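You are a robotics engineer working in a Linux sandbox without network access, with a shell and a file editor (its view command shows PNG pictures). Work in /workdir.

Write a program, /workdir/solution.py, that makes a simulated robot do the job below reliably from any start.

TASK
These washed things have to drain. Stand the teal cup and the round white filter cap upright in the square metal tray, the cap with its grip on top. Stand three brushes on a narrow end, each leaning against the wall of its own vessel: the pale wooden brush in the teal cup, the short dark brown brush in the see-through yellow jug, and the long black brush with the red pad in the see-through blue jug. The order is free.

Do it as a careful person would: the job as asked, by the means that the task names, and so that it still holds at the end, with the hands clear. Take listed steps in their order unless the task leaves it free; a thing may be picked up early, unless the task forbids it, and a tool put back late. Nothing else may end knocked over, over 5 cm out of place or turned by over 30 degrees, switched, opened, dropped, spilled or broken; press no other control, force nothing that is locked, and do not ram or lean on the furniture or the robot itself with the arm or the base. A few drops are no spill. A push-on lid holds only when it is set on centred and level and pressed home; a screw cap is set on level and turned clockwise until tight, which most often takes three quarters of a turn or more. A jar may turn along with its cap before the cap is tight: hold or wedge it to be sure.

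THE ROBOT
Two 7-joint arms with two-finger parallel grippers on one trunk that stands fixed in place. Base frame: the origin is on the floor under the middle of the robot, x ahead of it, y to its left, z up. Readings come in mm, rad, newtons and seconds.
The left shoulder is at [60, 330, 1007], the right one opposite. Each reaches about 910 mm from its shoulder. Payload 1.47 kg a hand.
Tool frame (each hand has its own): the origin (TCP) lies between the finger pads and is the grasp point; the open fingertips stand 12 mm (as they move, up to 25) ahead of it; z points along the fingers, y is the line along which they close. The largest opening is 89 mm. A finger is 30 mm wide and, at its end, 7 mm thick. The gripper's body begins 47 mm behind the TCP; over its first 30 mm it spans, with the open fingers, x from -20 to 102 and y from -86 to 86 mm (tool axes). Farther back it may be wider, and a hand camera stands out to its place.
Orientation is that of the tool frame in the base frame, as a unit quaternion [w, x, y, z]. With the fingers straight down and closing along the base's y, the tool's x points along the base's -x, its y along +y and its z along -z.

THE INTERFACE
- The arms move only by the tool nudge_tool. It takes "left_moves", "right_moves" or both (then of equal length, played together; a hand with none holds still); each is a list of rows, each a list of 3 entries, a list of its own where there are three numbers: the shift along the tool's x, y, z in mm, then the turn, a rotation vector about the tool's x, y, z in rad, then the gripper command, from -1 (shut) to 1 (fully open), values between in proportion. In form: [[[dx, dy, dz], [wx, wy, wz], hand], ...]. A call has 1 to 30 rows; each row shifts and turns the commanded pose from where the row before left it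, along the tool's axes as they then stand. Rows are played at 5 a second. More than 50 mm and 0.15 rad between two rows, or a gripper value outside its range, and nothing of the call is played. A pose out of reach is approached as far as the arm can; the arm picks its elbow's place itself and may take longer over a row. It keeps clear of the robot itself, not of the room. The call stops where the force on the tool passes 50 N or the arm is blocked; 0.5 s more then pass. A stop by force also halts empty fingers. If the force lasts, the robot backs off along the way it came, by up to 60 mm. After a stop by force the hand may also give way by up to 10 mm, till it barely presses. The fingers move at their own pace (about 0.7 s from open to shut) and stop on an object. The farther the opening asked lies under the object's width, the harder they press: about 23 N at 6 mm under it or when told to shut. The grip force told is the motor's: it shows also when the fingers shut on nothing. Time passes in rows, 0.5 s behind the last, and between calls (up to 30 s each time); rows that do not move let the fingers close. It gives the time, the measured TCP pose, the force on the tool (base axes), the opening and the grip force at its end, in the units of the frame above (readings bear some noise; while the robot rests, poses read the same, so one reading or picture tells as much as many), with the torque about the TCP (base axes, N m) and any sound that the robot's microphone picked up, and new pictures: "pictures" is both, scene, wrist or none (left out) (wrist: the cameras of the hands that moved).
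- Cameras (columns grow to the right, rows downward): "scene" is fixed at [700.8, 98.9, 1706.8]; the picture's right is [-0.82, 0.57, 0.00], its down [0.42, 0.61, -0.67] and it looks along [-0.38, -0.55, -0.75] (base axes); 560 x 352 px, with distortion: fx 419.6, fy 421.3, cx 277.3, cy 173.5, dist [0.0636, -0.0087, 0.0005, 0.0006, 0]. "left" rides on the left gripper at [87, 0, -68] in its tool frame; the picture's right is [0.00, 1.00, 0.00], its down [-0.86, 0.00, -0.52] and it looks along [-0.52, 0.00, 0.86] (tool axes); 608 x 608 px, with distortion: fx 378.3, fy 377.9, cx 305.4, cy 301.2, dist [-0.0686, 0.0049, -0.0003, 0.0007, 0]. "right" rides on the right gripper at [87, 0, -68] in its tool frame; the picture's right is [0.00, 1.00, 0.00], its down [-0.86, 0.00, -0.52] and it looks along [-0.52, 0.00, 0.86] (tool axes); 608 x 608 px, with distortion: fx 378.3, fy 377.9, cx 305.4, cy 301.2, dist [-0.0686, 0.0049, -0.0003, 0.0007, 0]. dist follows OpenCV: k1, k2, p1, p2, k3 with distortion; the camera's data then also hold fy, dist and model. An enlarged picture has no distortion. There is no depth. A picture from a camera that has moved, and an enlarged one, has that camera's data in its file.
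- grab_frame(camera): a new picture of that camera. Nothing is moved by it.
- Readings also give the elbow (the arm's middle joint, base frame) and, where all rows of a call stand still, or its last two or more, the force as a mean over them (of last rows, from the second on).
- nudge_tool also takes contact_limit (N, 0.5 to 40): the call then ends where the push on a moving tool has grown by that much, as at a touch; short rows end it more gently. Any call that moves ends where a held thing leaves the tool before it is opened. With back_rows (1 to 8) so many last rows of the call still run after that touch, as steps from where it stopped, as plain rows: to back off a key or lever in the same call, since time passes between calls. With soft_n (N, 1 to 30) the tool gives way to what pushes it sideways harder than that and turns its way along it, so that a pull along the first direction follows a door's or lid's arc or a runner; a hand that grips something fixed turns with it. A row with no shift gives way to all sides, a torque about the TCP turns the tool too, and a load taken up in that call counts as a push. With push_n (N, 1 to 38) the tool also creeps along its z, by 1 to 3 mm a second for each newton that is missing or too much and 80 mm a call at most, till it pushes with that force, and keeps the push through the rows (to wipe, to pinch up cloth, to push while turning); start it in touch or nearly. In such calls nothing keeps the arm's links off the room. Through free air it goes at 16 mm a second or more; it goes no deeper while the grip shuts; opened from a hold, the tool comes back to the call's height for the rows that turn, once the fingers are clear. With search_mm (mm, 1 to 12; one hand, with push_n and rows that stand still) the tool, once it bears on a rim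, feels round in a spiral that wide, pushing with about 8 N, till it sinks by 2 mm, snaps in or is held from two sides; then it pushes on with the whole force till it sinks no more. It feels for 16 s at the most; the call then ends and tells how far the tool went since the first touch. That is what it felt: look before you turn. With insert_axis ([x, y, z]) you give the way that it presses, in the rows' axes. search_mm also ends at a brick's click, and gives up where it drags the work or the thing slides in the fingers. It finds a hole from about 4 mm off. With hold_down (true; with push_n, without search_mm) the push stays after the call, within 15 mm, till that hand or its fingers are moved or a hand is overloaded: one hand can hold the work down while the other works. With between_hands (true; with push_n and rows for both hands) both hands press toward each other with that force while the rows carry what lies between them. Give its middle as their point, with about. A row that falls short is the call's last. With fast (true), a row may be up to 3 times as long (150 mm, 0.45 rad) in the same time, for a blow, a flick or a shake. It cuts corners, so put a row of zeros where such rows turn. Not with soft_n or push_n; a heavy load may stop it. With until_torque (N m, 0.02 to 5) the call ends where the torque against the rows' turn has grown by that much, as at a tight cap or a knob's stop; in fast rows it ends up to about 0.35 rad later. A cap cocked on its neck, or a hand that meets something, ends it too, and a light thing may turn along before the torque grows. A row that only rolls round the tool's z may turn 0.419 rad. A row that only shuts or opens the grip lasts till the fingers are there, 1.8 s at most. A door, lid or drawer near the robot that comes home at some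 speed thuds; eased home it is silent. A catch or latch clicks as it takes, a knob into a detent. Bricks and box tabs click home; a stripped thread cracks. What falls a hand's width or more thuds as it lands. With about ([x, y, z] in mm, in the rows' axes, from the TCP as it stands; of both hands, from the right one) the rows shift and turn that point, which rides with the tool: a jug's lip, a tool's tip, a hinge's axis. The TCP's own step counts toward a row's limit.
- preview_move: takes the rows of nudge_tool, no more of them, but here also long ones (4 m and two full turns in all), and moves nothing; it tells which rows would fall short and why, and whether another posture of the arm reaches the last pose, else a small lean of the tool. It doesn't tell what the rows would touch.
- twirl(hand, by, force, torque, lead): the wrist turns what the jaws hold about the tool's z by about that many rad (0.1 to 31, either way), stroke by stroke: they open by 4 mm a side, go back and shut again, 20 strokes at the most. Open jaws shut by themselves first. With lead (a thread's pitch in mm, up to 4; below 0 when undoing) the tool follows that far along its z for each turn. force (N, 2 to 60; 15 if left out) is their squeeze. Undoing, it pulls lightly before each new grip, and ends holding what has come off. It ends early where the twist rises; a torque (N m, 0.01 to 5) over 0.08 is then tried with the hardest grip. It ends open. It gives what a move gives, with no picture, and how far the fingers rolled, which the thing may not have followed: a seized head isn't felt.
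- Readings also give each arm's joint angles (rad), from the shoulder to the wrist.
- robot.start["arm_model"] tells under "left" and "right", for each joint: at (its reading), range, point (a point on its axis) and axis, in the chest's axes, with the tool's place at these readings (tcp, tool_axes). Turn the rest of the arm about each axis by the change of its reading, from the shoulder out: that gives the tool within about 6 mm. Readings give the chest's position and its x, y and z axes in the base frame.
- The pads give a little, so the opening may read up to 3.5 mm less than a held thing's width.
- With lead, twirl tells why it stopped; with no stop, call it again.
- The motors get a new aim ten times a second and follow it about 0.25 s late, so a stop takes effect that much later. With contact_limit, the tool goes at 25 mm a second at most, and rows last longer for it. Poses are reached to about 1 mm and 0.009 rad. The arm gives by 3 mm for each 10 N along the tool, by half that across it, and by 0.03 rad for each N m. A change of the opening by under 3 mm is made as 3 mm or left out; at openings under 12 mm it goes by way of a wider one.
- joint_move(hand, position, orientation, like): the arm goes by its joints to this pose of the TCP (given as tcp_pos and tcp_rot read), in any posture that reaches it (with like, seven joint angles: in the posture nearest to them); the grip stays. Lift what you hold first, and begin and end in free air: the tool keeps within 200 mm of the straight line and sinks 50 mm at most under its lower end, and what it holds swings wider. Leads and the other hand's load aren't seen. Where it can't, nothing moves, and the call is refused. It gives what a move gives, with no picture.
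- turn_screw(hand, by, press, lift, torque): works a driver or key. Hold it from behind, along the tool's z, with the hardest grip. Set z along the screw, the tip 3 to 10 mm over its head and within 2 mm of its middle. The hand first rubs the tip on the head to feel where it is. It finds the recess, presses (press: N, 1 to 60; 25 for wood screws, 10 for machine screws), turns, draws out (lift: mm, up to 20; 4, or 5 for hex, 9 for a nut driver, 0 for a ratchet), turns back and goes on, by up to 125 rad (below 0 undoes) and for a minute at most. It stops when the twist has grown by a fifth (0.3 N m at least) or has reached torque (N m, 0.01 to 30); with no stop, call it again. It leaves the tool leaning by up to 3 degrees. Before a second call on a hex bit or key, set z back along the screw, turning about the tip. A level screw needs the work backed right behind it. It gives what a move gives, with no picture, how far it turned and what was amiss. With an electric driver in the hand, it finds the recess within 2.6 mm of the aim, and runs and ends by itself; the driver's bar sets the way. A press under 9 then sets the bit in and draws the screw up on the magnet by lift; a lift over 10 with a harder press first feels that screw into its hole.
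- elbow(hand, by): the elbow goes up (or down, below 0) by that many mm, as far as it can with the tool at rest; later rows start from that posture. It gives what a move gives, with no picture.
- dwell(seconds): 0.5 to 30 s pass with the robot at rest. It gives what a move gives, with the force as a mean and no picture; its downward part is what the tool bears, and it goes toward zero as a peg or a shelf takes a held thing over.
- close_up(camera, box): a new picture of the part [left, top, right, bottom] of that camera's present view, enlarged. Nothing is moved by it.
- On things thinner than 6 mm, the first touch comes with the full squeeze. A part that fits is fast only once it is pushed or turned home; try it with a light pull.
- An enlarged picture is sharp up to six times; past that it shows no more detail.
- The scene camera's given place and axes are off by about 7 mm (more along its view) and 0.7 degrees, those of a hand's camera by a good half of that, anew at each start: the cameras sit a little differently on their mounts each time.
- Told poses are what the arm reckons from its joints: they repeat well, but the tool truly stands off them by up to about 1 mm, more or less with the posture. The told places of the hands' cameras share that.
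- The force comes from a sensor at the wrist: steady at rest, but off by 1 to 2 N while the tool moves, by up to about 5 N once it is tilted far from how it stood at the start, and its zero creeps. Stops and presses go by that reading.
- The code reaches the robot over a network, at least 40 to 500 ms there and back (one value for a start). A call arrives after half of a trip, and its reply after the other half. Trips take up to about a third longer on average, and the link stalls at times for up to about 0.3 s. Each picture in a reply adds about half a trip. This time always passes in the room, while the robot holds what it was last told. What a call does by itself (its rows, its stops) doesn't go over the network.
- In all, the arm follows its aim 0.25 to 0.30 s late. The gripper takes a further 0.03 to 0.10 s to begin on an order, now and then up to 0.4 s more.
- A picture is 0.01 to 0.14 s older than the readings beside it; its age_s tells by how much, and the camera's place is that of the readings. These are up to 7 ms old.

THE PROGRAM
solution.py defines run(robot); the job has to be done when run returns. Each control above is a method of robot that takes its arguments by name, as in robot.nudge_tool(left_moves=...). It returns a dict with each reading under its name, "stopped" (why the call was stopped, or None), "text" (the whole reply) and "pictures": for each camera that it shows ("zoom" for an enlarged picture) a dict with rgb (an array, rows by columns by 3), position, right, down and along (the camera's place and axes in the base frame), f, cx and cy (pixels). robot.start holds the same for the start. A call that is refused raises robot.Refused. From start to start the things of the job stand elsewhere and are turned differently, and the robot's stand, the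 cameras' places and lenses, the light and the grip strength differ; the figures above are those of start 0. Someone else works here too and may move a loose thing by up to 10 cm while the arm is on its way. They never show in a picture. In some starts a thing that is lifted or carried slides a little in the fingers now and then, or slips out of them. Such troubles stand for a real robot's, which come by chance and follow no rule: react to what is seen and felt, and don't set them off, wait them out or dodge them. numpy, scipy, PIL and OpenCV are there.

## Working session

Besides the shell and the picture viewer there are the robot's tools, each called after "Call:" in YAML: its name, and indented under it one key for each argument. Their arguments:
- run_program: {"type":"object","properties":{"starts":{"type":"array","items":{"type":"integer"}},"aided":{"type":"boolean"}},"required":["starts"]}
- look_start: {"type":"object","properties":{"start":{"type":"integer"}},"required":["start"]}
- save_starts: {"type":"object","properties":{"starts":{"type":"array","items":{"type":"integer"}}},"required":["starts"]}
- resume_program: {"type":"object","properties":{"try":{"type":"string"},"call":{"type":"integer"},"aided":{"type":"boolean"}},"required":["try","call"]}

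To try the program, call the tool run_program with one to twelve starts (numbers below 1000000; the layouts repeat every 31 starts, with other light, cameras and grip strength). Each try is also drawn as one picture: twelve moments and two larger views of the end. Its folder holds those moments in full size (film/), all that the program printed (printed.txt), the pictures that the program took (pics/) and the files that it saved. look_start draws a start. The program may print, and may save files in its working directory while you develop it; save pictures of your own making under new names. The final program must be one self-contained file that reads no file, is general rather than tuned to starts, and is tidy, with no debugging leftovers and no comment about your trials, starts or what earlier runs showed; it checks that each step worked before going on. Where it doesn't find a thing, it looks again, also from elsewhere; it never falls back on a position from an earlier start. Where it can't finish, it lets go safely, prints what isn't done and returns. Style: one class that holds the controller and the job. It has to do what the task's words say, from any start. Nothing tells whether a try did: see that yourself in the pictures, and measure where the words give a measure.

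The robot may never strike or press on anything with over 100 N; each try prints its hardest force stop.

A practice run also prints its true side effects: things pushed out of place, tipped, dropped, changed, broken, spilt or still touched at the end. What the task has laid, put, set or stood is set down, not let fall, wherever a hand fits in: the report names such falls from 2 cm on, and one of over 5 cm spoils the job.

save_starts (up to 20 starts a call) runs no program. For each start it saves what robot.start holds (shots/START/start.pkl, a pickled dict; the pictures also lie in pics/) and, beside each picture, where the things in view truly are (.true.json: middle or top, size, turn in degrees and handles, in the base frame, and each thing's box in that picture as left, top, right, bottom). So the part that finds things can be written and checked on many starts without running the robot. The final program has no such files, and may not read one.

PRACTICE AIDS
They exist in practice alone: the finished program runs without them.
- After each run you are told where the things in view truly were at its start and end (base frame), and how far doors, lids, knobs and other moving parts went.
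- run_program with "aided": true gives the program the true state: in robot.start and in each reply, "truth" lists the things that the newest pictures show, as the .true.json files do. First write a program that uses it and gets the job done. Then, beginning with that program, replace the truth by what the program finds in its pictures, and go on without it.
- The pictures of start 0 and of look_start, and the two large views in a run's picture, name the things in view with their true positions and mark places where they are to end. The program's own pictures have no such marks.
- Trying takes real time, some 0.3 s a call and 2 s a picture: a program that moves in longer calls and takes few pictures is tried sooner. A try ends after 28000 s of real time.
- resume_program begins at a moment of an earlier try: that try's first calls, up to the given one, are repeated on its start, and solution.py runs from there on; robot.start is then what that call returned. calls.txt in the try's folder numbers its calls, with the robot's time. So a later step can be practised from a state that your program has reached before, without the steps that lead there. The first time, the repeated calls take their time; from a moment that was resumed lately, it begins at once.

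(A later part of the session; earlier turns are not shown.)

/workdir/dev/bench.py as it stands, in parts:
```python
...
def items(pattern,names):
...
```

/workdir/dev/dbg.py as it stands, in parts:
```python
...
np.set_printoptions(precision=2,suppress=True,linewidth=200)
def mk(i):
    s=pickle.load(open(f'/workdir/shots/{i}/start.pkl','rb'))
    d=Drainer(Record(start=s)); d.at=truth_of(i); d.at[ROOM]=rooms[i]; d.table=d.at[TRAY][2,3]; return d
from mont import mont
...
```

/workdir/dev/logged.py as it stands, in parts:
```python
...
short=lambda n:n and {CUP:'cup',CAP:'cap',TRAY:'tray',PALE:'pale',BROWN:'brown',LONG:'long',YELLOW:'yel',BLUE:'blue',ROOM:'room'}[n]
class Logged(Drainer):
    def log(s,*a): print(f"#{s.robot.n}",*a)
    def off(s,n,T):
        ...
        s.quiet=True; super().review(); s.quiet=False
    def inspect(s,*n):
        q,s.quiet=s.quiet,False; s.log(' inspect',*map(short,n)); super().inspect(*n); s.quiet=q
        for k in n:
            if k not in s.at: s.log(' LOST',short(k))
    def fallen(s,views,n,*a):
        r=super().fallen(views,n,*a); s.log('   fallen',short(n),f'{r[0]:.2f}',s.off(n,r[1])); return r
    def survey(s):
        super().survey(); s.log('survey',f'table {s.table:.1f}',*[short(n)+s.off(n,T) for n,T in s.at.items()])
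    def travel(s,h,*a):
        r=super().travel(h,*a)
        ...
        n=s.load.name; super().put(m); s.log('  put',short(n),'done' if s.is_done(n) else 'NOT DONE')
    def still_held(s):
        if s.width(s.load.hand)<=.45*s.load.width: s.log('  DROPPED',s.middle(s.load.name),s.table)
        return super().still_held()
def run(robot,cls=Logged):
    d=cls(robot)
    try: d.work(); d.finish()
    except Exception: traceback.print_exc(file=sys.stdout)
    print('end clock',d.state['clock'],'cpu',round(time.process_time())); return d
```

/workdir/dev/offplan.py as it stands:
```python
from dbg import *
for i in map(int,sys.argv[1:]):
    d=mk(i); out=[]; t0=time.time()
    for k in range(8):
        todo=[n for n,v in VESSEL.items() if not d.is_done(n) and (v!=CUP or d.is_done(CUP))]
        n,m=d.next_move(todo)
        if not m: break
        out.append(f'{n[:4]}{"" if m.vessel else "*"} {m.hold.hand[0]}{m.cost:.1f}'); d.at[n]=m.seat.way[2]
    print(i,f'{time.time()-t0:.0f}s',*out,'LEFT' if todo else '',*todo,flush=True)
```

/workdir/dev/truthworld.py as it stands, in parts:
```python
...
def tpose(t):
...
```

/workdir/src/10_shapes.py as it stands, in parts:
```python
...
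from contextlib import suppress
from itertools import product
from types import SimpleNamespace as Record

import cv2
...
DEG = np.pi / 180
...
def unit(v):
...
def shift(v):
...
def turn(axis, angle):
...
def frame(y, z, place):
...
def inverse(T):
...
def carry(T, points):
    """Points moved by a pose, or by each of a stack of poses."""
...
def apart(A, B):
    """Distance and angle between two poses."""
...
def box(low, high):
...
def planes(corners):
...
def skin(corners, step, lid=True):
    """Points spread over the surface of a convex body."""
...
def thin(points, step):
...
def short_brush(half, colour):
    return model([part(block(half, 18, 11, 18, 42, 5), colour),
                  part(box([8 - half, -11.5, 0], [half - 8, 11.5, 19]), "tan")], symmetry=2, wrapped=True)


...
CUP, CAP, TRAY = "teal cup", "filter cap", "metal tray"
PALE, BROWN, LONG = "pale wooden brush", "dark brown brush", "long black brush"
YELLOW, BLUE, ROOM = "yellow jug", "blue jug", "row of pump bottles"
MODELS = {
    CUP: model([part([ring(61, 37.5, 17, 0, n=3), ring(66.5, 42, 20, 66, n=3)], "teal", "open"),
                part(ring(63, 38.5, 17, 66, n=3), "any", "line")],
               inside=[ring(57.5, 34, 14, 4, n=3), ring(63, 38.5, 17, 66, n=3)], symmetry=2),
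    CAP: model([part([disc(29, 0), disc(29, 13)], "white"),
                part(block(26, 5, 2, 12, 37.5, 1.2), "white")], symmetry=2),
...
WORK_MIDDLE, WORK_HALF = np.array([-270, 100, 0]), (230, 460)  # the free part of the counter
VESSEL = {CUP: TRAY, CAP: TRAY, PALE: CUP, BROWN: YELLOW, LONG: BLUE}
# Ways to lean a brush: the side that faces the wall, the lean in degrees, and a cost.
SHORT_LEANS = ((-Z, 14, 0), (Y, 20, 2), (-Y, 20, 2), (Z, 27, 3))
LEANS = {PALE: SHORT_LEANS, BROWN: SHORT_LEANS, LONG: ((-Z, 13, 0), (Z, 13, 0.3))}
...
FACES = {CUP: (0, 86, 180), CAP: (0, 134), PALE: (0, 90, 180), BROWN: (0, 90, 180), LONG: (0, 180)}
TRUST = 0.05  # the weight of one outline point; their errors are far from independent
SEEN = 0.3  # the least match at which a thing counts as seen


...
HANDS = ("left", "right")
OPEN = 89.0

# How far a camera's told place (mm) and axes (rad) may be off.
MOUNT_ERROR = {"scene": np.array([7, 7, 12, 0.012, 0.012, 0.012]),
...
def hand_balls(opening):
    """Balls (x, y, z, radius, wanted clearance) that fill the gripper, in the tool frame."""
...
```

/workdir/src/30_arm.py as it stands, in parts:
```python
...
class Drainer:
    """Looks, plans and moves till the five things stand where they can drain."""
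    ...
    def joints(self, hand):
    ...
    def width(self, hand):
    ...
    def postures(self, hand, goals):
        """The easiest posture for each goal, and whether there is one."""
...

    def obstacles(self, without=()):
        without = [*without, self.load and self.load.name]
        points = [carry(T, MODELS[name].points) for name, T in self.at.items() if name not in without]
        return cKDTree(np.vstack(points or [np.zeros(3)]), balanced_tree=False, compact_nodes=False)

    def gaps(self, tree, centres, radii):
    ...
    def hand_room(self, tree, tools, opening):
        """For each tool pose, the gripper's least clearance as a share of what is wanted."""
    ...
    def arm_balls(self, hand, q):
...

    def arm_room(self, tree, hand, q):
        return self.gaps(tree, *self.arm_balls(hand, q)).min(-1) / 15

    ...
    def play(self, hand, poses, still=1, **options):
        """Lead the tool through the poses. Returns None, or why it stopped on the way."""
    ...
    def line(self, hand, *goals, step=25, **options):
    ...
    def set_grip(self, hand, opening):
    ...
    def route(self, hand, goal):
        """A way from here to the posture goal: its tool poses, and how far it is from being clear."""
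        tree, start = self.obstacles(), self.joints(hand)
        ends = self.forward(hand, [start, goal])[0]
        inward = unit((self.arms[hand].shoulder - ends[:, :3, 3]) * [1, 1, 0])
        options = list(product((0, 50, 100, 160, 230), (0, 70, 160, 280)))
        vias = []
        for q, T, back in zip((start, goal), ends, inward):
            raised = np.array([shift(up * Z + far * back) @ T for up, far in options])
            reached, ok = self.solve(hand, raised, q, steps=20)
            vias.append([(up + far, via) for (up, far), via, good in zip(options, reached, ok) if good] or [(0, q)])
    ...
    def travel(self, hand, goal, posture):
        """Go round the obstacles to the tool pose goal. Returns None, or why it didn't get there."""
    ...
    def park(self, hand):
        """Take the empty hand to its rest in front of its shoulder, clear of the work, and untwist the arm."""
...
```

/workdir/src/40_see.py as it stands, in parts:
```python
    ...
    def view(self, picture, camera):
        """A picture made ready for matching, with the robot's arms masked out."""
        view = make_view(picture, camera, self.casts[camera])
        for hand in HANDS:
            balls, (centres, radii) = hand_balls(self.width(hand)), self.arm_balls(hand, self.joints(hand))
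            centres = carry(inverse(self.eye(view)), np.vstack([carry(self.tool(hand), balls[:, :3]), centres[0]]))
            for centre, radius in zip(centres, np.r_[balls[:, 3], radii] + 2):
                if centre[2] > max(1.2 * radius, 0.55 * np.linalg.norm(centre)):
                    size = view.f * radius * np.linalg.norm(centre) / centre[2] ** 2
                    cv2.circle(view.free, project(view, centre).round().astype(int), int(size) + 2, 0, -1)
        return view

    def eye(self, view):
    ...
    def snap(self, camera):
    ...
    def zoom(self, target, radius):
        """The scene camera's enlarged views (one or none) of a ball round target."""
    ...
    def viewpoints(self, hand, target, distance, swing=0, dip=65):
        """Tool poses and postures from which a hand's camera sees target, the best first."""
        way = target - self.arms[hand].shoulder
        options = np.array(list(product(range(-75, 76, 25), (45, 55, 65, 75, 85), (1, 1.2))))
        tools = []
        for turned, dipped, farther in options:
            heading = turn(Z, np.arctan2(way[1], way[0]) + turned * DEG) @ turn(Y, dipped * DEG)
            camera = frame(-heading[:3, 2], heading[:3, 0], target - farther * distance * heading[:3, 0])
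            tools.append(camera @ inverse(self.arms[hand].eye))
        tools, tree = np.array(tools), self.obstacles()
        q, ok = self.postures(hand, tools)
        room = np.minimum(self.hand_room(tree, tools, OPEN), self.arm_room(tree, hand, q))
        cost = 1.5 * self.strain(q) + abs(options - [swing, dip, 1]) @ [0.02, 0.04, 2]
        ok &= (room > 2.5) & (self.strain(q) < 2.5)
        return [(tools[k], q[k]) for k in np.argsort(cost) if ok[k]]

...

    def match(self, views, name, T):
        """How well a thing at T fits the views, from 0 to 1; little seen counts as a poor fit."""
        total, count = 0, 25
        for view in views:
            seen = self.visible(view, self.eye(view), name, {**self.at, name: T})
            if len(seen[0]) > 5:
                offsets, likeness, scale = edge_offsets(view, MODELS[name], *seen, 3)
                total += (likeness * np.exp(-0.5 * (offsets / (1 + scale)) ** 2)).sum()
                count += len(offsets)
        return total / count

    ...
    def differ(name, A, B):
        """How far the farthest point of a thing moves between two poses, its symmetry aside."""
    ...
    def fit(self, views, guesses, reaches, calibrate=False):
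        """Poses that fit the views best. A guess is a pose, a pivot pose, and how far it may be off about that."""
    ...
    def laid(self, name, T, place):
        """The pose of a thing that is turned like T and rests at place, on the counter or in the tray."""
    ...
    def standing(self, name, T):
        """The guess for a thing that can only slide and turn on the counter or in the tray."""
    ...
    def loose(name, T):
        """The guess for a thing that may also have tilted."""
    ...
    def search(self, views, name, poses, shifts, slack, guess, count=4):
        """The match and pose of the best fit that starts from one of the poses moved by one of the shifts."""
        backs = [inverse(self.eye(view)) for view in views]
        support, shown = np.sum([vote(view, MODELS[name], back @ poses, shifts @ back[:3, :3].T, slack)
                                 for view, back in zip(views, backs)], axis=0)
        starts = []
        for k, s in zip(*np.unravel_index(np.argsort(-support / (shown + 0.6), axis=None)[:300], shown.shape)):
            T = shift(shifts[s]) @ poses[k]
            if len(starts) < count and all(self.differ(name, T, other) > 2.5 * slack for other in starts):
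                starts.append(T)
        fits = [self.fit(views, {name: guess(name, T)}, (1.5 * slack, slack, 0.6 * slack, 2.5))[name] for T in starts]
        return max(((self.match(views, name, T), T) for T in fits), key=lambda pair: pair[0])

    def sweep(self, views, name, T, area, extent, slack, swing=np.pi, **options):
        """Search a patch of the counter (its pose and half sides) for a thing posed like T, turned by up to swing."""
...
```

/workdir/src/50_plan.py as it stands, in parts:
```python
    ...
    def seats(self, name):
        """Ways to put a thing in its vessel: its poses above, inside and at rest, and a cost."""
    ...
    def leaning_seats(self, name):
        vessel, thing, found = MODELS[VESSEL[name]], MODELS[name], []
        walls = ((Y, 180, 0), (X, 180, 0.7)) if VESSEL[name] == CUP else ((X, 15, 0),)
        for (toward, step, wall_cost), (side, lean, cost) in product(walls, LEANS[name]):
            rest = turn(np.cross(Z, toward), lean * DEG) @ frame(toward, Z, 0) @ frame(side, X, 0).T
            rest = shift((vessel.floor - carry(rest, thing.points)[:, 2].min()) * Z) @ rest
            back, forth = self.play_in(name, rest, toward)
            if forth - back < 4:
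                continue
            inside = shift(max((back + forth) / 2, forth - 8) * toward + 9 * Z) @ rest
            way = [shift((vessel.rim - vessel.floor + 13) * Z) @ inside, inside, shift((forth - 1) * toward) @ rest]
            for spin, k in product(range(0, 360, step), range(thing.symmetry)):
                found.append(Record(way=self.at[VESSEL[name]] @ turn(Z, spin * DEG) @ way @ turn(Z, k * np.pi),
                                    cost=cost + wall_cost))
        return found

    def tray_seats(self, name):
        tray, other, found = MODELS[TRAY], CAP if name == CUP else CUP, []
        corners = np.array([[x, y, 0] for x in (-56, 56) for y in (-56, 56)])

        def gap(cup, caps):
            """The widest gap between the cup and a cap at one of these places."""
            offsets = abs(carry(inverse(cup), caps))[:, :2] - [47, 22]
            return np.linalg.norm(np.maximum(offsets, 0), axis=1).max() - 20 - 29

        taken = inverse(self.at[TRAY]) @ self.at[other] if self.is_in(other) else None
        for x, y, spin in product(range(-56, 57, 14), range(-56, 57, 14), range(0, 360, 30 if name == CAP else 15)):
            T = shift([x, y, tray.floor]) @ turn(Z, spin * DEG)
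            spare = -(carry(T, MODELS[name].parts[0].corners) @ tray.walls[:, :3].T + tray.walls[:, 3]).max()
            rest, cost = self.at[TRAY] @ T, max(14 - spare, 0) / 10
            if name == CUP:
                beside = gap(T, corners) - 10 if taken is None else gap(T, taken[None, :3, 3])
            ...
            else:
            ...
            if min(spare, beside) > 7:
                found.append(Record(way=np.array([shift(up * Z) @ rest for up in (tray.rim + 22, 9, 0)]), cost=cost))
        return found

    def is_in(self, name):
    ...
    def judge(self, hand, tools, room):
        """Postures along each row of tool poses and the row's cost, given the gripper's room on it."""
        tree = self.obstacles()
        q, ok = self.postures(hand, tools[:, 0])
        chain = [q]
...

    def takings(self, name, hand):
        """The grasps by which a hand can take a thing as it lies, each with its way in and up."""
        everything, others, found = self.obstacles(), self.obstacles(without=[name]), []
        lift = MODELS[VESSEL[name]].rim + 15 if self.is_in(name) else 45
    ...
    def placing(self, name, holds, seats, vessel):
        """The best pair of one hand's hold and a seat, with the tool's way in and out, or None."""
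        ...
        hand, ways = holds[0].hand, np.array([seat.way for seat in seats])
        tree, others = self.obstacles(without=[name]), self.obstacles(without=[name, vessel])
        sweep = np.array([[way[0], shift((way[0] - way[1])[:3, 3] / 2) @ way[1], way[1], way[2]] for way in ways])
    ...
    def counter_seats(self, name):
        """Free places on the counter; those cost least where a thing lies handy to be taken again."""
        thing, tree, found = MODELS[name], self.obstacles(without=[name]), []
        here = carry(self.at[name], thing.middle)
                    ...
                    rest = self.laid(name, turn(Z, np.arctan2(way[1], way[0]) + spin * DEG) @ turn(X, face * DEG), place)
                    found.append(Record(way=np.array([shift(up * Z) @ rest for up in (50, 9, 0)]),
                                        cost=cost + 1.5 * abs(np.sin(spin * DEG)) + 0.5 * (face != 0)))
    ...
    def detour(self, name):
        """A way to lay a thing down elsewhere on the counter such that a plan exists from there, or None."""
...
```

```bash
cd /workdir && cp -r src src_v1 && python - <<'EOF'
import re
def sub(path,old,new,count=1):
    s=open(path).read(); assert old in s,(path,old); 
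    if count==1: assert s.count(old)==1,(path,old,s.count(old))
    open(path,'w').write(s.replace(old,new))
p='src/10_shapes.py'
sub(p,'''[half - 8, 11.5, 19]), "tan")]''','''[half - 8, 11.5, 19]))]''')
sub(p,'SHORT_LEANS = ((-Z, 14, 0), (Y, 20, 2), (-Y, 20, 2), (Z, 27, 3))','SHORT_LEANS = ((-Z, 13, 0), (Y, 20, 2), (-Y, 20, 2), (Z, 22, 2))')
sub(p,'''SEEN = 0.3  # the least match at which a thing counts as seen''','''SEEN = 0.3  # the least match at which a thing counts as seen
GLIMPSED = 0.15  # the least match that confirms a thing where it is expected''')
p='src/30_arm.py'
sub(p,'''    def obstacles(self, without=()):
        without = [*without, self.load and self.load.name]
        points = [carry(T, MODELS[name].points) for name, T in self.at.items() if name not in without]
        return cKDTree(np.vstack(points or [np.zeros(3)]), balanced_tree=False, compact_nodes=False)
''','''    def obstacles(self, hand, without=()):
        """Points on what a hand has to keep clear of: the things that it doesn't hold, and the other arm."""
        without = [*without, self.load and self.load.name]
        points = [carry(T, MODELS[name].points) for name, T in self.at.items() if name not in without]
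        if hand:
            centres, radii = self.body(HANDS[1 - HANDS.index(hand)])
            sphere = unit(skin(box([-1] * 3, [1] * 3), 0.45))
            points.append(thin(np.vstack(centres[:, None] + (radii[:, None, None] + 20) * sphere), 15))
        return cKDTree(np.vstack(points), balanced_tree=False, compact_nodes=False)
''')
sub(p,'''    def arm_room(self, tree, hand, q):''','''    def body(self, hand):
        """The centres and radii of balls that fill an arm and its hand as they stand."""
        balls, (centres, radii) = hand_balls(self.width(hand)), self.arm_balls(hand, self.joints(hand))
        return np.vstack([carry(self.tool(hand), balls[:, :3]), centres[0]]), np.r_[balls[:, 3], radii]

    def arm_room(self, tree, hand, q):''')
sub(p,'tree, start = self.obstacles(), self.joints(hand)','tree, start = self.obstacles(hand), self.joints(hand)')
p='src/40_see.py'
sub(p,'''        for hand in HANDS:
            balls, (centres, radii) = hand_balls(self.width(hand)), self.arm_balls(hand, self.joints(hand))
            centres = carry(inverse(self.eye(view)), np.vstack([carry(self.tool(hand), balls[:, :3]), centres[0]]))
            for centre, radius in zip(centres, np.r_[balls[:, 3], radii] + 2):
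''','''        for centres, radii in map(self.body, HANDS):
            for centre, radius in zip(carry(inverse(self.eye(view)), centres), radii + 2):
''')
sub(p,'tools, tree = np.array(tools), self.obstacles()','tools, tree = np.array(tools), self.obstacles(hand)')
sub(p,'''    def match(self, views, name, T):
        """How well a thing at T fits the views, from 0 to 1; little seen counts as a poor fit."""
        total, count = 0, 25
''','''    def clashes(self, name, T):
        """Whether a thing at T would take up the room of another one."""
        points = carry(T, MODELS[name].coarse[::3])
        within = [(carry(inverse(there), points) @ piece.planes[:, :3].T + piece.planes[:, 3]).max(1) < -3
                  for other, there in self.at.items() if other not in (name, ROOM)
                  for piece in MODELS[other].parts if piece.kind == "solid"]
        return bool(within) and np.any(within, axis=0).mean() > 0.12

    def match(self, views, name, T):
        """How well a thing at T fits the views, from 0 to 1; little seen counts as a poor fit."""
        total, count = 0, 25
''')
sub(p,'''        return max(((self.match(views, name, T), T) for T in fits), key=lambda pair: pair[0])''',
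'''        return max(((0 if self.clashes(name, T) else self.match(views, name, T), T) for T in fits), key=itemgetter(0))''')
sub('src/10_shapes.py','from itertools import product\n','from itertools import product\nfrom operator import itemgetter\n')
p='src/50_plan.py'
sub(p,'''        tree = self.obstacles()
        q, ok''','''        tree = self.obstacles(hand)
        q, ok''')
sub(p,'self.obstacles(), self.obstacles(without=[name]), []','self.obstacles(hand), self.obstacles(hand, [name]), []')
sub(p,'tree, others = self.obstacles(without=[name]), self.obstacles(without=[name, vessel])','tree, others = self.obstacles(hand, [name]), self.obstacles(hand, [name, vessel])')
sub(p,'MODELS[name], self.obstacles(without=[name]), []','MODELS[name], self.obstacles(None, [name]), []')
sub(p,'''        vessel, thing, found = MODELS[VESSEL[name]], MODELS[name], []
        walls''','''        """The brush goes in clear of the walls, and ends a little past one of them, so that it surely touches."""
        vessel, thing, found = MODELS[VESSEL[name]], MODELS[name], []
        tree, height = self.obstacles(None, [name, VESSEL[name]]), vessel.rim - vessel.floor
        walls''')
sub(p,'''            inside = shift(max((back + forth) / 2, forth - 8) * toward + 9 * Z) @ rest
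            way = [shift((vessel.rim - vessel.floor + 13) * Z) @ inside, inside, shift((forth - 1) * toward) @ rest]
            for spin, k in product(range(0, 360, step), range(thing.symmetry)):
                found.append(Record(way=self.at[VESSEL[name]] @ turn(Z, spin * DEG) @ way @ turn(Z, k * np.pi),
                                    cost=cost + wall_cost))
''','''            inside = shift(max((back + forth) / 2, forth - 6) * toward + HOVER * Z) @ rest
            above = shift((height + 10) * Z + 0.4 * height * np.tan(lean * DEG) * toward) @ inside
            way = np.array([above, inside, shift((forth + 2.5) * toward) @ rest])
            top = carry(way[2], thing.points[thing.points[:, 0].argmax()]) + 25 * toward
            for spin, k in product(range(0, 360, step), range(thing.symmetry)):
                place = self.at[VESSEL[name]] @ turn(Z, spin * DEG)
                crowding = max(60 - tree.query(carry(place, top))[0], 0) / 15
                found.append(Record(way=place @ way @ turn(Z, k * np.pi), cost=cost + wall_cost + crowding))
''')
sub(p,'for up in (tray.rim + 22, 9, 0)','for up in (tray.rim + 26, HOVER, 0)')
sub(p,'for up in (50, 9, 0)','for up in (50, HOVER, 0)')
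sub('src/10_shapes.py','''OPEN = 89.0
''','''OPEN = 89.0
HOVER = 14  # from this height over its seat, a thing is lowered by feel
''')
EOF
cat > src/55_find.py <<'EOF'
    # ------------------------------------------------------------- finding

    def middle(self, name):
        return carry(self.at[name], MODELS[name].middle)

    def contents(self, vessel):
        """The things that stand in a vessel, and those that stand in them."""
        held = self.load and self.load.name
        inside = [name for name in VESSEL if VESSEL[name] == vessel and name != held and self.is_in(name)]
        return inside + [inner for name in inside for inner in self.contents(name)]

    def spots(self):
        return carry(self.at[ROOM], WORK_MIDDLE + np.array([[-40, y, 30] for y in (-250, 0, 250)]))

    def overview(self):
        return [view for spot in self.spots() for view in self.zoom(spot, 190)]

    def hands_near(self, target):
        """The nearer hand, and the other one too if it isn't far."""
        far = {hand: np.linalg.norm((target - arm.shoulder)[:2]) for hand, arm in self.arms.items()}
        return [hand for hand in sorted(far, key=far.get) if far[hand] <= max(850, min(far.values()))]

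    def look_from(self, hand, target, distance, swing, dip):
        """Take a hand's camera to where it sees target. Returns its views, one or none."""
        self.grip[hand] = OPEN
        for tool, posture in self.viewpoints(hand, target, distance, swing, dip)[:3]:
            if self.travel(hand, tool, posture) is None:
                return [self.snap(hand)]
        return []

    def look_at(self, target, *standpoints):
        """Views of target by the scene camera, and by the nearer hand at each distance, swing and dip."""
        self.park_both()
        hand, views = self.hands_near(target)[0], self.zoom(target, 190)
        for standpoint in standpoints:
            views += self.look_from(hand, target, *standpoint)
        self.park(hand)
        return views

    def look_around(self, angles):
        """The hands' views of the whole counter, with a swing and a dip for each of its spots."""
        views = []
        for hand in HANDS:
            for spot, (swing, dip) in zip(self.spots(), angles):
                if hand in self.hands_near(spot):
                    views += self.look_from(hand, spot, 420, swing, dip)
            self.park(hand)
        return views

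    def calibrate(self, views, reaches):
        self.at = self.fit(views, {name: self.standing(name, T) for name, T in self.at.items()}, reaches, True)

    def survey(self):
        """Find the things, the counter's height and the cameras' errors; look again while something is missing."""
        first = [self.view(self.state["pictures"][hand], hand) for hand in HANDS]
        self.park_both()
        _, self.at[ROOM] = self.sweep([self.scene, self.snap("scene")], ROOM, shift(self.table * Z),
                                      shift(750 * X), (450, 950), 22, swing=1.4)
        far, near = self.overview(), []
        for angles in (((25, 55), (0, 85), (-25, 65)), ((-25, 75), (25, 55), (25, 85)), ((0, 65), (-50, 65), (0, 45))):
            near += self.look_around(angles)
            level, area, views = shift(self.table * Z), self.at[ROOM] @ shift(WORK_MIDDLE), near + far
            missing = [name for name in MODELS if name not in self.at]
            self.at.update({name: self.sweep(near or far, name, level, area, WORK_HALF, 10, count=3)[1]
                            for name in missing if name != CAP})
            self.calibrate(near + first, (12, 8, 5, 3))
            self.calibrate(views + first, (25, 18, 12, 8, 5, 3, 2, 2))
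            self.at[ROOM] = self.sweep(views, ROOM, self.at[ROOM], shift(self.middle(ROOM)), (90, 90), 12, swing=0.3)[1]
            doubtful = [name for name in missing if name == CAP or self.match(views, name, self.at[name]) < SEEN]
            self.at = {name: T for name, T in self.at.items() if name not in doubtful}
            for name in doubtful:
                match, T = self.sweep(views, name, shift(self.table * Z), area, WORK_HALF, 5, count=6)
                if match < SEEN and len(near) > 6:
                    match, T = self.fallen(views, name, area, WORK_HALF)
                if match >= SEEN:
                    self.at[name] = T
            if len(self.at) == len(MODELS):
                break
        for hand in HANDS:
            spot = min(self.spots(), key=lambda spot: np.linalg.norm(spot - self.arms[hand].shoulder))
            if hand in self.hands_near(spot):
                views += self.look_from(hand, spot, 330, 75, 85) + self.look_from(hand, spot, 330, -75, 85)
                self.park(hand)
        for _ in range(2):
            self.calibrate(views + first, (8, 5, 3, 2, 2))

    def best_of(self, views, name, guess, rival):
        """The match and pose of a thing fitted where it was, unless the rival pair fits clearly better."""
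        stay = self.fit(views, {name: guess(name, self.at[name])}, (8, 5, 3, 2))[name]
        match = self.match(views, name, stay)
        return rival if rival[0] > max(match + 0.1, SEEN) else (match, stay)

    def relocated(self, views, name):
        """The match and pose of a thing that may have been pushed aside."""
        rival = self.sweep(views, name, self.at[name], shift(self.middle(name)), (115, 115), 6, swing=0.7)
        return self.best_of(views, name, self.resting, rival)

    def note(self, name, T):
        """Take T as a thing's pose. If it has been moved, so has what stands in it."""
        if self.differ(name, T, self.at[name]) > 8:
            turns = [T @ turn(Z, 2 * np.pi * k / MODELS[name].symmetry) for k in range(MODELS[name].symmetry)]
            T = min(turns, key=lambda turned: apart(turned, self.at[name])[1])
            self.at.update({inner: T @ inverse(self.at[name]) @ self.at[inner] for inner in self.contents(name)})
        self.at[name] = T

    def locate(self, views, name):
        """Update a thing's pose from the views. Returns whether it was seen."""
        match, T = self.relocated(views, name)
        seen = match >= SEEN or match >= GLIMPSED and self.differ(name, T, self.at[name]) < 6
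        if seen:
            self.note(name, T)
        return seen

    def locate_load(self, views):
        """Update how the held thing sits in the fingers, in which it may slide and swing."""
        load, tool = self.load, self.tool(self.load.hand)

        def held(_, T):
            return T, tool, np.array([3, 0.3, 3, 0.01, 0.04, 0.01])

        poses = np.array([tool @ turn(Y, angle) @ load.pose for angle in np.linspace(-0.8, 0.8, 21)])
        shifts = np.array(list(product(range(-24, 25, 6), [0], range(-18, 31, 6)))) @ tool[:3, :3].T
        match, T = self.best_of(views, load.name, held, self.search(views, load.name, poses, shifts, 4, held))
        if match >= max(SEEN, self.match(views, load.name, self.at[load.name]) + 0.1):
            self.at[load.name], load.pose = T, inverse(tool) @ T

    def fallen(self, views, name, area, extent):
        """The match and pose of a thing that may lie on any face in the area, or stand in its vessel."""
        found = [self.sweep(views, name, self.laid(name, turn(X, face * DEG), area[:3, 3]), area, extent, 6)
                 for face in FACES.get(name, [0])]
        if name in LEANS and VESSEL[name] in self.at:
            vessel = self.at[VESSEL[name]]
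            poses = np.array([vessel @ turn(Z, spin * DEG) @ turn(Y, (lean - 90) * DEG) @ turn(X, roll * DEG)
                              for spin, lean, roll in product(range(0, 360, 20), (10, 22, 36, 52), range(0, 360, 90))])
            poses = np.array([shift(4 * Z) @ self.laid(name, T, vessel[:3, 3]) for T in poses])
            shifts = np.array(list(product(range(-27, 28, 9), range(-27, 28, 9), [0])))
            found.append(self.search(views, name, poses, shifts, 6, self.loose, count=8))
        match, T = max(found, key=itemgetter(0))
        propped = self.fit(views, {name: self.loose(name, T)}, (20, 14, 10, 7, 5, 3, 2))[name]
        better = self.match(views, name, propped)
        return (better, propped) if match > 0 and better > match + 0.08 else (match, T)

    def recover(self, name, place):
        """Search for a thing that may have fallen: first round place, then all over the counter."""
        views = self.look_at(place, (360, 0, 85), (380, 50, 60), (380, -50, 60))
        stay = self.relocated(views, name)[0] if name in self.at else 0
        match, T = self.fallen(views, name, shift(place), (200, 200))
        if match < SEEN and stay < GLIMPSED:
            views = self.overview() + self.look_around(((0, 75), (0, 75), (0, 75)))
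            match, T = self.fallen(views, name, self.at[ROOM] @ shift(WORK_MIDDLE), WORK_HALF)
        if match >= max(SEEN, stay + 0.1):
            self.at[name] = T
        elif stay < GLIMPSED:
            self.at.pop(name, None)

    def inspect(self, first, *others):
        """Look at things that stand together from near by, and search for those that aren't where they were."""
        views = self.look_at(self.middle(first), (300, -25, 85), (320, 40, 60))
        for name in (first, *others):
            if not self.locate(views, name):
                self.recover(name, self.middle(name))

    def review(self):
        """From afar, check that nothing has been moved, and look closely at what has."""
        self.park_both()
        views = self.overview()
        for name in [name for name in self.at if name != ROOM and not (name in VESSEL and self.is_in(name))]:
            match, T = self.relocated(views, name)
            if match >= SEEN and self.differ(name, T, self.at[name]) > 15:
                self.note(name, T)
                self.inspect(name, *self.contents(name))
EOF
cat > src/60_job.py <<'EOF'

    # ------------------------------------------------------------ handling

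    def park_both(self):
        for hand in HANDS:
            self.park(hand)

    def glance(self, hand, name):
        """Views of a thing by a hand as it stands and by the scene camera."""
        return [self.snap(hand), *self.zoom(self.middle(name), 170)]

    def still_held(self):
        """Whether the load is still in the fingers. If not, it is looked for below them."""
        load, place = self.load, self.middle(self.load.name)
        if self.state["stopped"]:
            self.play(load.hand, [], still=5)
        if self.width(load.hand) > 0.45 * load.width:
            return True
        self.load = None
        del self.at[load.name]
        self.line(load.hand, shift(60 * Z) @ self.tool(load.hand), contact_limit=8)
        self.recover(load.name, place * [1, 1, 0] + (self.table + 20) * Z)
        return False

    def take(self, name, taking):
        """Grip a thing and lift it, looking before and after the way down. Returns whether it is held."""
        hand, planned = taking.hand, self.at[name]
        self.grip[hand] = taking.opening
        if self.travel(hand, taking.tools[0], taking.postures[0]):
            return False
        if not self.locate(self.glance(hand, name), name):
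            self.inspect(name)
            return False
        if self.differ(name, planned, self.at[name]) > 10:
            return False
        before, tool, lifted = self.at[name] @ inverse(planned) @ taking.tools
        self.line(hand, before, still=0)
        touched = self.line(hand, tool, step=10, still=2, contact_limit=5)
        match, T = self.relocated(self.glance(hand, name), name)
        if match >= SEEN and self.differ(name, T, self.at[name]) > 14:
            self.note(name, T)
        elif not touched:
            self.set_grip(hand, 0)
            if abs(self.width(hand) - taking.width) < min(0.65 * taking.width, 7):
                self.load = Record(name=name, hand=hand, width=self.width(hand),
                                   pose=inverse(self.tool(hand)) @ self.at[name])
                self.line(hand, lifted, step=15)
                return self.still_held()
            self.set_grip(hand, taking.opening)
        self.line(hand, before, step=12)
        self.inspect(name)
        return False

    def replan(self, seats, vessel):
        """The best placing for the load as it is held now; seats right below it are preferred."""
        load = self.load
        hold = Record(hand=load.hand, tool=inverse(load.pose), width=load.width, postures=[self.joints(load.hand)], cost=0)
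        for seat in seats:
            distance, angle = apart(seat.way[0], self.at[load.name])
            seat.cost += min(distance / 25 + 5 * angle, 1.5)
        return self.placing(load.name, [hold], seats, vessel)

    def look_at_seat(self, move):
        """Locate the load and its vessel, and adapt the move's way. Returns how far its end has shifted."""
        load, end = self.load, move.tools[2]
        views = self.glance(load.hand, load.name)
        self.locate_load(views)
        if move.vessel:
            was = self.at[move.vessel]
            self.locate(views, move.vessel)
            move.seat.way = self.at[move.vessel] @ inverse(was) @ move.seat.way
        tools = move.seat.way @ inverse(load.pose)
        move.tools = np.array([*tools, shift((move.tools[3] - end)[:3, 3]) @ tools[2]])
        distance, angle = apart(end, tools[2])
        return distance + 60 * angle

    def put(self, move):
        """Carry the load to its seat and set it down there, looking before and on the way down."""
        hand, name, vessel = self.load.hand, self.load.name, move.vessel
        for _ in range(6):
            stop = self.travel(hand, move.tools[0], move.postures[0])
            if not self.still_held():
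                return
            if self.look_at_seat(move) < 8 and not stop:
                above = move.tools[0]
                self.line(hand, above, still=0)
                stop = self.line(hand, move.tools[1], step=10, still=2, contact_limit=5)
                if not self.still_held():
                    return
                if self.look_at_seat(move) < 12 and not stop:
                    self.line(hand, shift((HOVER - 2) * Z) @ move.tools[2], step=3)
                    self.release(move.tools[2], (move.tools[3] - move.tools[2])[:3, 3])
                    self.inspect(*filter(None, (move.vessel, name)))
                    return
                self.line(hand, above, step=12)
                if not self.still_held():
                    return
            move = vessel and self.replan(self.seats(name), vessel) or self.replan(self.counter_seats(name), None)
            if move is None:
                break
            vessel = move.vessel
        self.let_go()

    def release(self, rest, away):
        """Lower the load till it touches, at about the tool pose rest, then open and draw back."""
        load, hand = self.load, self.load.hand
        self.line(hand, shift(-10 * Z) @ rest, step=1, contact_limit=3)
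        leaving = np.array([shift(share * away) @ self.tool(hand) for share in (0, 0.15, 0.35, 0.6, 1)])
        tree = self.obstacles(hand)
        spare = next((spare for spare in (22, 14) if self.hand_room(tree, leaving, load.width + spare).min() > 0.8), 9)
        self.load = None
        for more in (0, 4, 8):
            self.set_grip(hand, min(max(load.width, self.width(hand)) + (more or spare), OPEN))
            if self.width(hand) > load.width + 6:
                break
        self.line(hand, leaving[-1], step=10)

    def let_go(self):
        """Set the load down on whatever is below it."""
        hand, name = self.load.hand, self.load.name
        drop = carry(self.at[name], MODELS[name].corners)[:, 2].min() - self.table
        self.line(hand, shift(min(4 - drop, 0) * Z) @ self.tool(hand), step=5, contact_limit=3)
        self.release(self.tool(hand), -60 * self.tool(hand)[:3, 2])
        self.inspect(name)

    # ------------------------------------------------------------- the job

    def is_done(self, name):
        """Whether a thing stands on its vessel's floor: upright, or on its end against the wall."""
        if not self.is_in(name):
            return False
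        vessel, T = MODELS[VESSEL[name]], inverse(self.at[VESSEL[name]]) @ self.at[name]
        points = carry(T, MODELS[name].points)
        if abs(points[:, 2].min() - vessel.floor) > 8:
            return False
        if name not in LEANS:
            return T[2, 2] > np.cos(8 * DEG)
        on_bristles = name == PALE and T[2, 2] > np.sin(20 * DEG)  # there it rests without the wall
        if on_bristles or not np.cos(42 * DEG) < abs(T[2, 0]) < np.cos(4 * DEG):
            return False
        upper = points[(points[:, 2] > vessel.rim / 2) & (points[:, 2] < vessel.rim)]
        return (upper @ vessel.walls[:, :3].T + vessel.walls[:, 3]).max() > -7

    def next_move(self, names):
        """The first of the things that can go straight to its vessel, else one that can after a detour."""
        for planner, name in product((self.plan, self.detour), names):
            move = planner(name)
            if move:
                return name, move
        return None, None

    def check_all(self):
        """Look closely at everything once more, and search for what is missing."""
        for vessel in (TRAY, YELLOW, BLUE):
            if vessel in self.at:
                self.inspect(vessel, *self.contents(vessel))
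        for name in MODELS:
            if name not in self.at:
                self.recover(name, self.spots()[1])
            elif name in VESSEL and not self.is_in(name):
                self.inspect(name)

    def work(self):
        self.survey()
        tries, checked = Counter(), False
        while True:
            todo = [name for name, vessel in VESSEL.items() if name in self.at and vessel in self.at
                    and tries[name] < 7 and not self.is_done(name) and (vessel != CUP or self.is_done(CUP))]
            name, move = self.next_move(todo)
            if move:
                tries[name] += 1
                if self.take(name, move.hold):
                    self.put(move)
                self.review()
            elif checked:
                return
            else:
                self.check_all()
            checked = not move

    def finish(self):
        """Leave the hands empty and clear, and say what isn't done."""
        if self.load:
            self.let_go()
        self.park_both()
        for name, vessel in VESSEL.items():
            if not self.is_done(name):
                print(f"Not done: the {name} does not stand in the {vessel}.")


def run(robot):
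    drainer = Drainer(robot)
    try:
        drainer.work()
    except robot.Refused as refusal:
        print("The robot refused a call:", refusal)
    drainer.finish()
EOF
bash dev/build.sh; cd dev; python - <<'EOF'
s=open('dbg.py').read()
s=s.replace("d.table=d.at[TRAY][2,3]; return d","d.table=d.at[TRAY][2,3]; parked(d); return d")
s=s.replace("def mk(i):","""def parked(d):
    d.state=dict(d.state)
    for h in HANDS:
        g=frame(-Y,-Z,d.arms[h].shoulder*[1,1,0]+[270,0,d.table+330]); x,y,z,w=Rotation.from_matrix(g[:3,:3]).as_quat()
        d.state.update({h+'_tcp_pos':g[:3,3],h+'_tcp_rot':[w,x,y,z],h+'_joint angles':d.postures(h,g[None])[0][0]})
def mk(i):""")
open('dbg.py','w').write(s)
EOF
(python offplan.py $(seq 0 15) > /tmp/a.txt 2>&1 &  python offplan.py $(seq 16 30) > /tmp/b.txt 2>&1; wait); cat /tmp/a.txt /tmp/b.txt
```

```text
0 8s teal r7.1 filt r2.1 pale r1.3 dark r3.4 long r1.0 
1 9s teal r9.8 filt r2.4 pale r1.5 dark r2.8 long r1.1 
2 8s teal r10.1 filt r2.5 pale r1.2 dark l3.4 long r1.2 
3 8s teal r10.3 filt r2.9 pale r1.3 dark l2.7 long l1.3 
4 8s teal r10.8 filt r5.3 pale r1.0 dark l2.7 long l1.2 
5 7s teal r12.0 filt r4.0 pale r2.6 dark l7.6 long l1.4 
6 9s teal r9.8 filt r2.1 pale r1.4 dark l2.7 long r1.4 
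7 9s teal r10.4 filt r2.4 pale r1.6 dark l2.6 long l1.3 
8 9s teal r10.1 filt r2.7 pale r1.2 dark l2.6 long l1.2 
9 8s teal r10.2 filt r3.0 pale r1.4 dark l2.7 long l1.2 
10 10s teal r7.6 filt r2.5 pale r2.1 dark r3.3 long r1.4 
11 9s teal r10.3 filt r2.7 pale r1.5 dark l2.6 long l1.2 
12 7s teal r11.7 filt r2.9 pale r1.8 dark l5.3 long l1.4 
13 11s teal r9.7 filt r2.4 pale r0.9 dark l2.7 long l1.2 
14 10s teal r11.0 filt r2.5 pale r2.3 dark l2.6 long r1.0 
15 9s teal l9.8 filt l2.7 pale l1.0 dark l3.6 long l1.6 
16 7s teal r10.7 filt r2.7 pale r1.6 dark l2.7 long l1.3 
17 8s teal r10.0 filt r2.8 pale r1.3 dark l2.7 long r1.2 
18 16s teal l9.0 filt l1.7 pale l1.3 long l1.8 dark* l4.7 dark l3.9 
19 9s teal r9.5 filt r2.0 pale r1.6 dark l2.6 long l1.2 
20 8s teal r9.8 filt r2.5 pale r1.2 dark l2.9 long l1.2 
21 10s teal r9.7 filt r2.3 pale r1.2 dark l2.7 long l1.0 
22 9s teal r9.6 filt r2.3 pale r1.5 dark l2.7 long r1.2 
23 9s teal r9.6 filt r1.9 pale r1.2 dark l2.7 long l1.0 
24 7s teal r7.9 filt r2.0 pale r5.5 dark r2.6 long r0.9 
25 14s teal r10.4 filt r2.7 pale r1.9 long l1.2 dark* l2.1 dark l3.0 
26 9s teal r10.3 filt r2.4 pale r1.7 dark l2.7 long r1.2 
27 9s teal r11.0 filt r2.6 pale r2.4 dark l2.7 long l1.3 
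28 7s teal r10.8 filt r5.4 pale r1.0 dark l2.6 long l1.2 
29 8s teal r9.7 filt r2.3 pale r1.5 dark l2.7 long r1.3 
30 10s teal r9.4 filt r1.9 pale r1.4 dark l2.7 long r0.9 
```

```bash
cd /workdir && python - <<'EOF'
s=open('dev/logged.py').read()
s=s.replace('''    def inspect(s,*n):
        q,s.quiet=s.quiet,False; s.log(' inspect',*map(short,n)); super().inspect(*n); s.quiet=q
        for k in n:
            if k not in s.at: s.log(' LOST',short(k))
''','''    def inspect(s,*n):
        q,s.quiet=s.quiet,False; s.log(' inspect',*map(short,n)); super().inspect(*n); s.quiet=q
    def recover(s,n,p):
        s.log(' RECOVER',short(n)); super().recover(n,p)
        if n not in s.at: s.log(' LOST',short(n))
    def locate_load(s,views):
        n=s.load.name; T=s.at[n]; m=s.match(views,n,T); super().locate_load(views)
        s.log('   load',short(n),f'prior m{m:.2f}',s.off(n,T),'APPLIED '+s.off(n,s.at[n]) if s.at[n] is not T else '')
''')
s=s.replace('''    def still_held(s):
        if s.width(s.load.hand)<=.45*s.load.width: s.log('  DROPPED',s.middle(s.load.name),s.table)
        return super().still_held()
''','''    def still_held(s):
        n,p=s.robot.n,s.middle(s.load.name)-s.table*Z; r=super().still_held()
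        if not r: s.log('  DROPPED at call',n,p)
        return r
    def finish(s):
        super().finish()
        for n in LEANS:
            t=s.robot.truth
            if n in s.at and VESSEL[n] in s.at: s.log('END',short(n),'est',terms(n,s.at[VESSEL[n]],s.at[n]),*(['true',terms(n,tpose(t[VESSEL[n]]),true_pose(n,t[n],s.at[n]))] if n in t else []))
def terms(name,Tv,Tb):
    v=MODELS[VESSEL[name]]; T=inverse(Tv)@Tb; P=carry(T,MODELS[name].points); up=P[(P[:,2]>v.rim/2)&(P[:,2]<v.rim)]
    if not len(up): return 'out'
    return f"L{np.arccos(abs(T[2,0]))/DEG:.0f}{'b' if T[2,2]>.05 else 'k' if T[2,2]<-.05 else 's'} F{P[:,2].min()-v.floor:.0f} G{-(up@v.walls[:,:3].T+v.walls[:,3]).max():.0f}"
def true_pose(n,t,near):
    if t['tilt']<1.5: return tpose(t)
    best=[]
    for s,k,flip in product((1,-1),(0,1),(0,1)):
        T=turn(Z,t['yaw']*DEG+k*np.pi)@turn(Y,s*t['tilt']*DEG)@turn(Z,flip*np.pi); T=shift(t['centre']-carry(T,MODELS[n].middle))@T; best.append((apart(T,near)[1],T))
    return min(best,key=lambda p:p[0])[1]
''')
open('dev/logged.py','w').write(s)
EOF
cat > dev/brief.sh <<'EOF'
#!/bin/bash
# notable lines only
for f in "$@"; do echo "== $f $(grep -E 'END|end clock' $f/log.txt | sed 's/#[0-9]* END//' | tr '\n' '|')"; grep -E "STOP|TRAVEL|REFUSED|DROPPED|LOST|RECOVER|NOT DONE|take False|replan|fallen|Not done|Traceback|Error|touch=False|mv[0-9]{2}|->None|APPLIED" $f/log.txt | grep -v " sss .*mv1[0-4]\." | cut -c1-150 | head -${N:-14}; done
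EOF
df -h /workdir | tail -1; du -sh runs
```

```text
/dev/vda        252G  2.9G   79G   4% /
1.3G	runs
```

Call:
run_program:
  starts: [5,25,17,18]
  aided: true

```text
start 5: the program ran to its end; ended at 415 s after 213 calls; force stops 0; side effects: none; picture: runs/014_start5/film.png
truly, at the start (base frame, mm): clothes brush middle [611.0, -3.0, 912.0], turned 97.0 degrees; catch jug middle [883.0, 85.0, 959.0], turned -104.0 degrees; suede brush middle [675.0, 104.0, 922.0], turned 78.0 degrees; measuring jug middle [720.0, 273.0, 951.0], turned -58.0 degrees; steam water cup middle [722.0, -2.0, 934.0], turned 7.0 degrees; steel tray middle [862.0, -221.0, 924.0], turned 1.0 degrees; pump filter middle [652.0, -247.0, 920.0], turned -175.0 degrees; collar brush middle [661.0, -170.0, 922.0], turned 7.0 degrees
truly, at the end (base frame, mm): clothes brush middle [854.0, 96.0, 1026.0], turned -163.0 degrees; catch jug middle [881.0, 86.0, 959.0], turned -99.0 degrees; suede brush middle [721.0, 296.0, 954.0], turned 31.0 degrees; measuring jug middle [723.0, 276.0, 951.0], turned -61.0 degrees; steam water cup middle [856.0, -249.0, 938.0], turned -14.0 degrees; steel tray middle [862.0, -221.0, 924.0], turned 1.0 degrees; pump filter middle [847.0, -165.0, 924.0], turned 151.0 degrees; collar brush middle [894.0, -258.0, 968.0], turned 166.0 degrees; denim patch middle [423.0, -598.0, 903.0], its own corners [[366.0, -681.0, 902.0], [501.0, -654.0, 904.0], [478.0, -519.0, 903.0], [344.0, -546.0, 904.0]], 100% lying open; label printer word dial middle [206.0, -638.0, 935.0], turned to 0.0 degrees (shut 0.0, open 180.0)
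truly, parts that move: detergent pump slides from 0 (shut) to 18 (open) mm: -0 at the start, -0 to -0 on the way, -0 at the end; softener pump slides from 0 (shut) to 18 (open) mm: -0 at the start, -0 to -0 on the way, -0 at the end; water distiller switch turns from -7 (shut) to 7 (open) degrees: -7 at the start, -7 to -7 on the way, -7 at the end; water distiller head turns from 0 (shut) to 100 (open) degrees: -0 at the start, -0 to -0 on the way, -0 at the end; dial turns from 0 (shut) to 355 (open) degrees: 0 at the start, 0 to 0 on the way, 0 at the end; oxy bleach pump slides from 0 (shut) to 18 (open) mm: -0 at the start, -0 to -0 on the way, -0 at the end; top rag chest drawer slides from 0 (shut) to 475 (open) mm: 0 at the start, 0 to 0 on the way, 0 at the end; second rag chest drawer slides from 0 (shut) to 475 (open) mm: 0 at the start, 0 to 0 on the way, 0 at the end

start 25: the program ran to its end; ended at 561 s after 243 calls; force stops 0; side effects: none; picture: runs/014_start25/film.png
truly, at the start (base frame, mm): clothes brush middle [552.0, -81.0, 903.0], turned 89.0 degrees; catch jug middle [799.0, 37.0, 950.0], turned -86.0 degrees; suede brush middle [684.0, 73.0, 913.0], turned -60.0 degrees; measuring jug middle [718.0, 209.0, 942.0], turned -33.0 degrees; steam water cup middle [661.0, -95.0, 925.0], turned -1.0 degrees; steel tray middle [778.0, -277.0, 915.0], turned -1.0 degrees; pump filter middle [587.0, -344.0, 911.0], turned -1.0 degrees; collar brush middle [546.0, -257.0, 913.0], turned 13.0 degrees
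truly, at the end (base frame, mm): clothes brush middle [765.0, 44.0, 1017.0], turned -160.0 degrees; catch jug middle [797.0, 36.0, 950.0], turned -87.0 degrees; suede brush middle [708.0, 227.0, 945.0], turned -122.0 degrees; measuring jug middle [718.0, 209.0, 942.0], turned -33.0 degrees; steam water cup middle [752.0, -288.0, 929.0], turned -76.0 degrees; steel tray middle [778.0, -277.0, 915.0], turned -1.0 degrees; pump filter middle [837.0, -222.0, 915.0], turned -1.0 degrees; collar brush middle [769.0, -284.0, 960.0], turned -166.0 degrees
truly, parts that move: detergent pump slides from 0 (shut) to 18 (open) mm: -0 at the start, -0 to -0 on the way, -0 at the end; softener pump slides from 0 (shut) to 18 (open) mm: -0 at the start, -0 to -0 on the way, -0 at the end; water distiller switch turns from -7 (shut) to 7 (open) degrees: -7 at the start, -7 to -7 on the way, -7 at the end; dial turns from 0 (shut) to 355 (open) degrees: 0 at the start, 0 to 0 on the way, 0 at the end; oxy bleach pump slides from 0 (shut) to 18 (open) mm: -0 at the start, -0 to -0 on the way, -0 at the end; water distiller head turns from 0 (shut) to 100 (open) degrees: -0 at the start, -0 to -0 on the way, -0 at the end; top rag chest drawer slides from 0 (shut) to 475 (open) mm: 0 at the start, 0 to 0 on the way, 0 at the end; second rag chest drawer slides from 0 (shut) to 475 (open) mm: 0 at the start, 0 to 0 on the way, 0 at the end

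start 17: the program ran to its end; ended at 546 s after 233 calls; force stops 0; side effects: none; picture: runs/014_start17/film.png
truly, at the start (base frame, mm): clothes brush middle [548.0, -95.0, 903.0], turned 84.0 degrees; catch jug middle [801.0, -65.0, 950.0], turned -81.0 degrees; suede brush middle [680.0, 20.0, 914.0], turned -6.0 degrees; measuring jug middle [758.0, 137.0, 943.0], turned -75.0 degrees; steam water cup middle [641.0, -90.0, 926.0], turned -97.0 degrees; steel tray middle [754.0, -379.0, 915.0], turned 174.0 degrees; pump filter middle [522.0, -345.0, 912.0], turned 43.0 degrees; collar brush middle [561.0, -269.0, 914.0], turned -6.0 degrees
truly, at the end (base frame, mm): clothes brush middle [768.0, -60.0, 1017.0], turned -156.0 degrees; catch jug middle [800.0, -65.0, 950.0], turned -81.0 degrees; suede brush middle [763.0, 147.0, 945.0], turned 165.0 degrees; measuring jug middle [759.0, 136.0, 943.0], turned -86.0 degrees; steam water cup middle [727.0, -392.0, 930.0], turned -111.0 degrees; steel tray middle [754.0, -379.0, 915.0], turned 174.0 degrees; pump filter middle [804.0, -443.0, 916.0], turned -6.0 degrees; collar brush middle [743.0, -399.0, 959.0], turned 159.0 degrees
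truly, parts that move: detergent pump slides from 0 (shut) to 18 (open) mm: -0 at the start, -0 to -0 on the way, -0 at the end; softener pump slides from 0 (shut) to 18 (open) mm: -0 at the start, -0 to -0 on the way, -0 at the end; water distiller switch turns from -7 (shut) to 7 (open) degrees: -7 at the start, -7 to -7 on the way, -7 at the end; water distiller head turns from 0 (shut) to 100 (open) degrees: -0 at the start, -0 to -0 on the way, -0 at the end; dial turns from 0 (shut) to 355 (open) degrees: 0 at the start, 0 to 0 on the way, 0 at the end; oxy bleach pump slides from 0 (shut) to 18 (open) mm: -0 at the start, -0 to -0 on the way, -0 at the end; top rag chest drawer slides from 0 (shut) to 475 (open) mm: 0 at the start, 0 to 0 on the way, 0 at the end

start 18: the program ran to its end; ended at 486 s after 252 calls; force stops 0; side effects: none; picture: runs/014_start18/film.png
truly, at the start (base frame, mm): clothes brush middle [391.0, 339.0, 914.0], turned 134.0 degrees; catch jug middle [532.0, 603.0, 961.0], turned 147.0 degrees; suede brush middle [371.0, 507.0, 924.0], turned 15.0 degrees; measuring jug middle [318.0, 676.0, 953.0], turned -18.0 degrees; steam water cup middle [478.0, 406.0, 936.0], turned 44.0 degrees; steel tray middle [690.0, 361.0, 926.0], turned 44.0 degrees; pump filter middle [533.0, 145.0, 922.0], turned 123.0 degrees; collar brush middle [573.0, 236.0, 924.0], turned 144.0 degrees
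truly, at the end (base frame, mm): clothes brush middle [546.0, 556.0, 1029.0], turned -88.0 degrees; catch jug middle [532.0, 597.0, 961.0], turned 147.0 degrees; suede brush middle [295.0, 689.0, 956.0], turned -65.0 degrees; measuring jug middle [318.0, 677.0, 953.0], turned -18.0 degrees; steam water cup middle [661.0, 355.0, 940.0], turned -30.0 degrees; steel tray middle [690.0, 361.0, 926.0], turned 44.0 degrees; pump filter middle [694.0, 443.0, 926.0], turned 74.0 degrees; collar brush middle [670.0, 369.0, 970.0], turned 60.0 degrees; label printer tape lid middle [482.0, -516.0, 1007.0], turned to -0.0 degrees (shut 0.0, open 100.0); label printer word dial middle [454.0, -413.0, 937.0], turned to 0.0 degrees (shut 0.0, open 180.0); label printer print button middle [404.0, -544.0, 981.0], slid to -0.0 (shut 0.0, open 2.0); label printer middle [449.0, -543.0, 953.0], turned -136.0 degrees
truly, parts that move: dial turns from 0 (shut) to 355 (open) degrees: 0 at the start, 0 to 0 on the way, 0 at the end; detergent pump slides from 0 (shut) to 18 (open) mm: -0 at the start, -0 to -0 on the way, -0 at the end; softener pump slides from 0 (shut) to 18 (open) mm: -0 at the start, -0 to -0 on the way, -0 at the end; water distiller switch turns from -7 (shut) to 7 (open) degrees: -7 at the start, -7 to -7 on the way, -7 at the end; water distiller head turns from 0 (shut) to 100 (open) degrees: -0 at the start, -0 to -0 on the way, -0 at the end; oxy bleach pump slides from 0 (shut) to 18 (open) mm: -0 at the start, -0 to -0 on the way, -0 at the end; top rag chest drawer slides from 0 (shut) to 475 (open) mm: 0 at the start, 0 to 0 on the way, 0 at the end; second rag chest drawer slides from 0 (shut) to 475 (open) mm: 0 at the start, 0 to 0 on the way, 0 at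 the end
```

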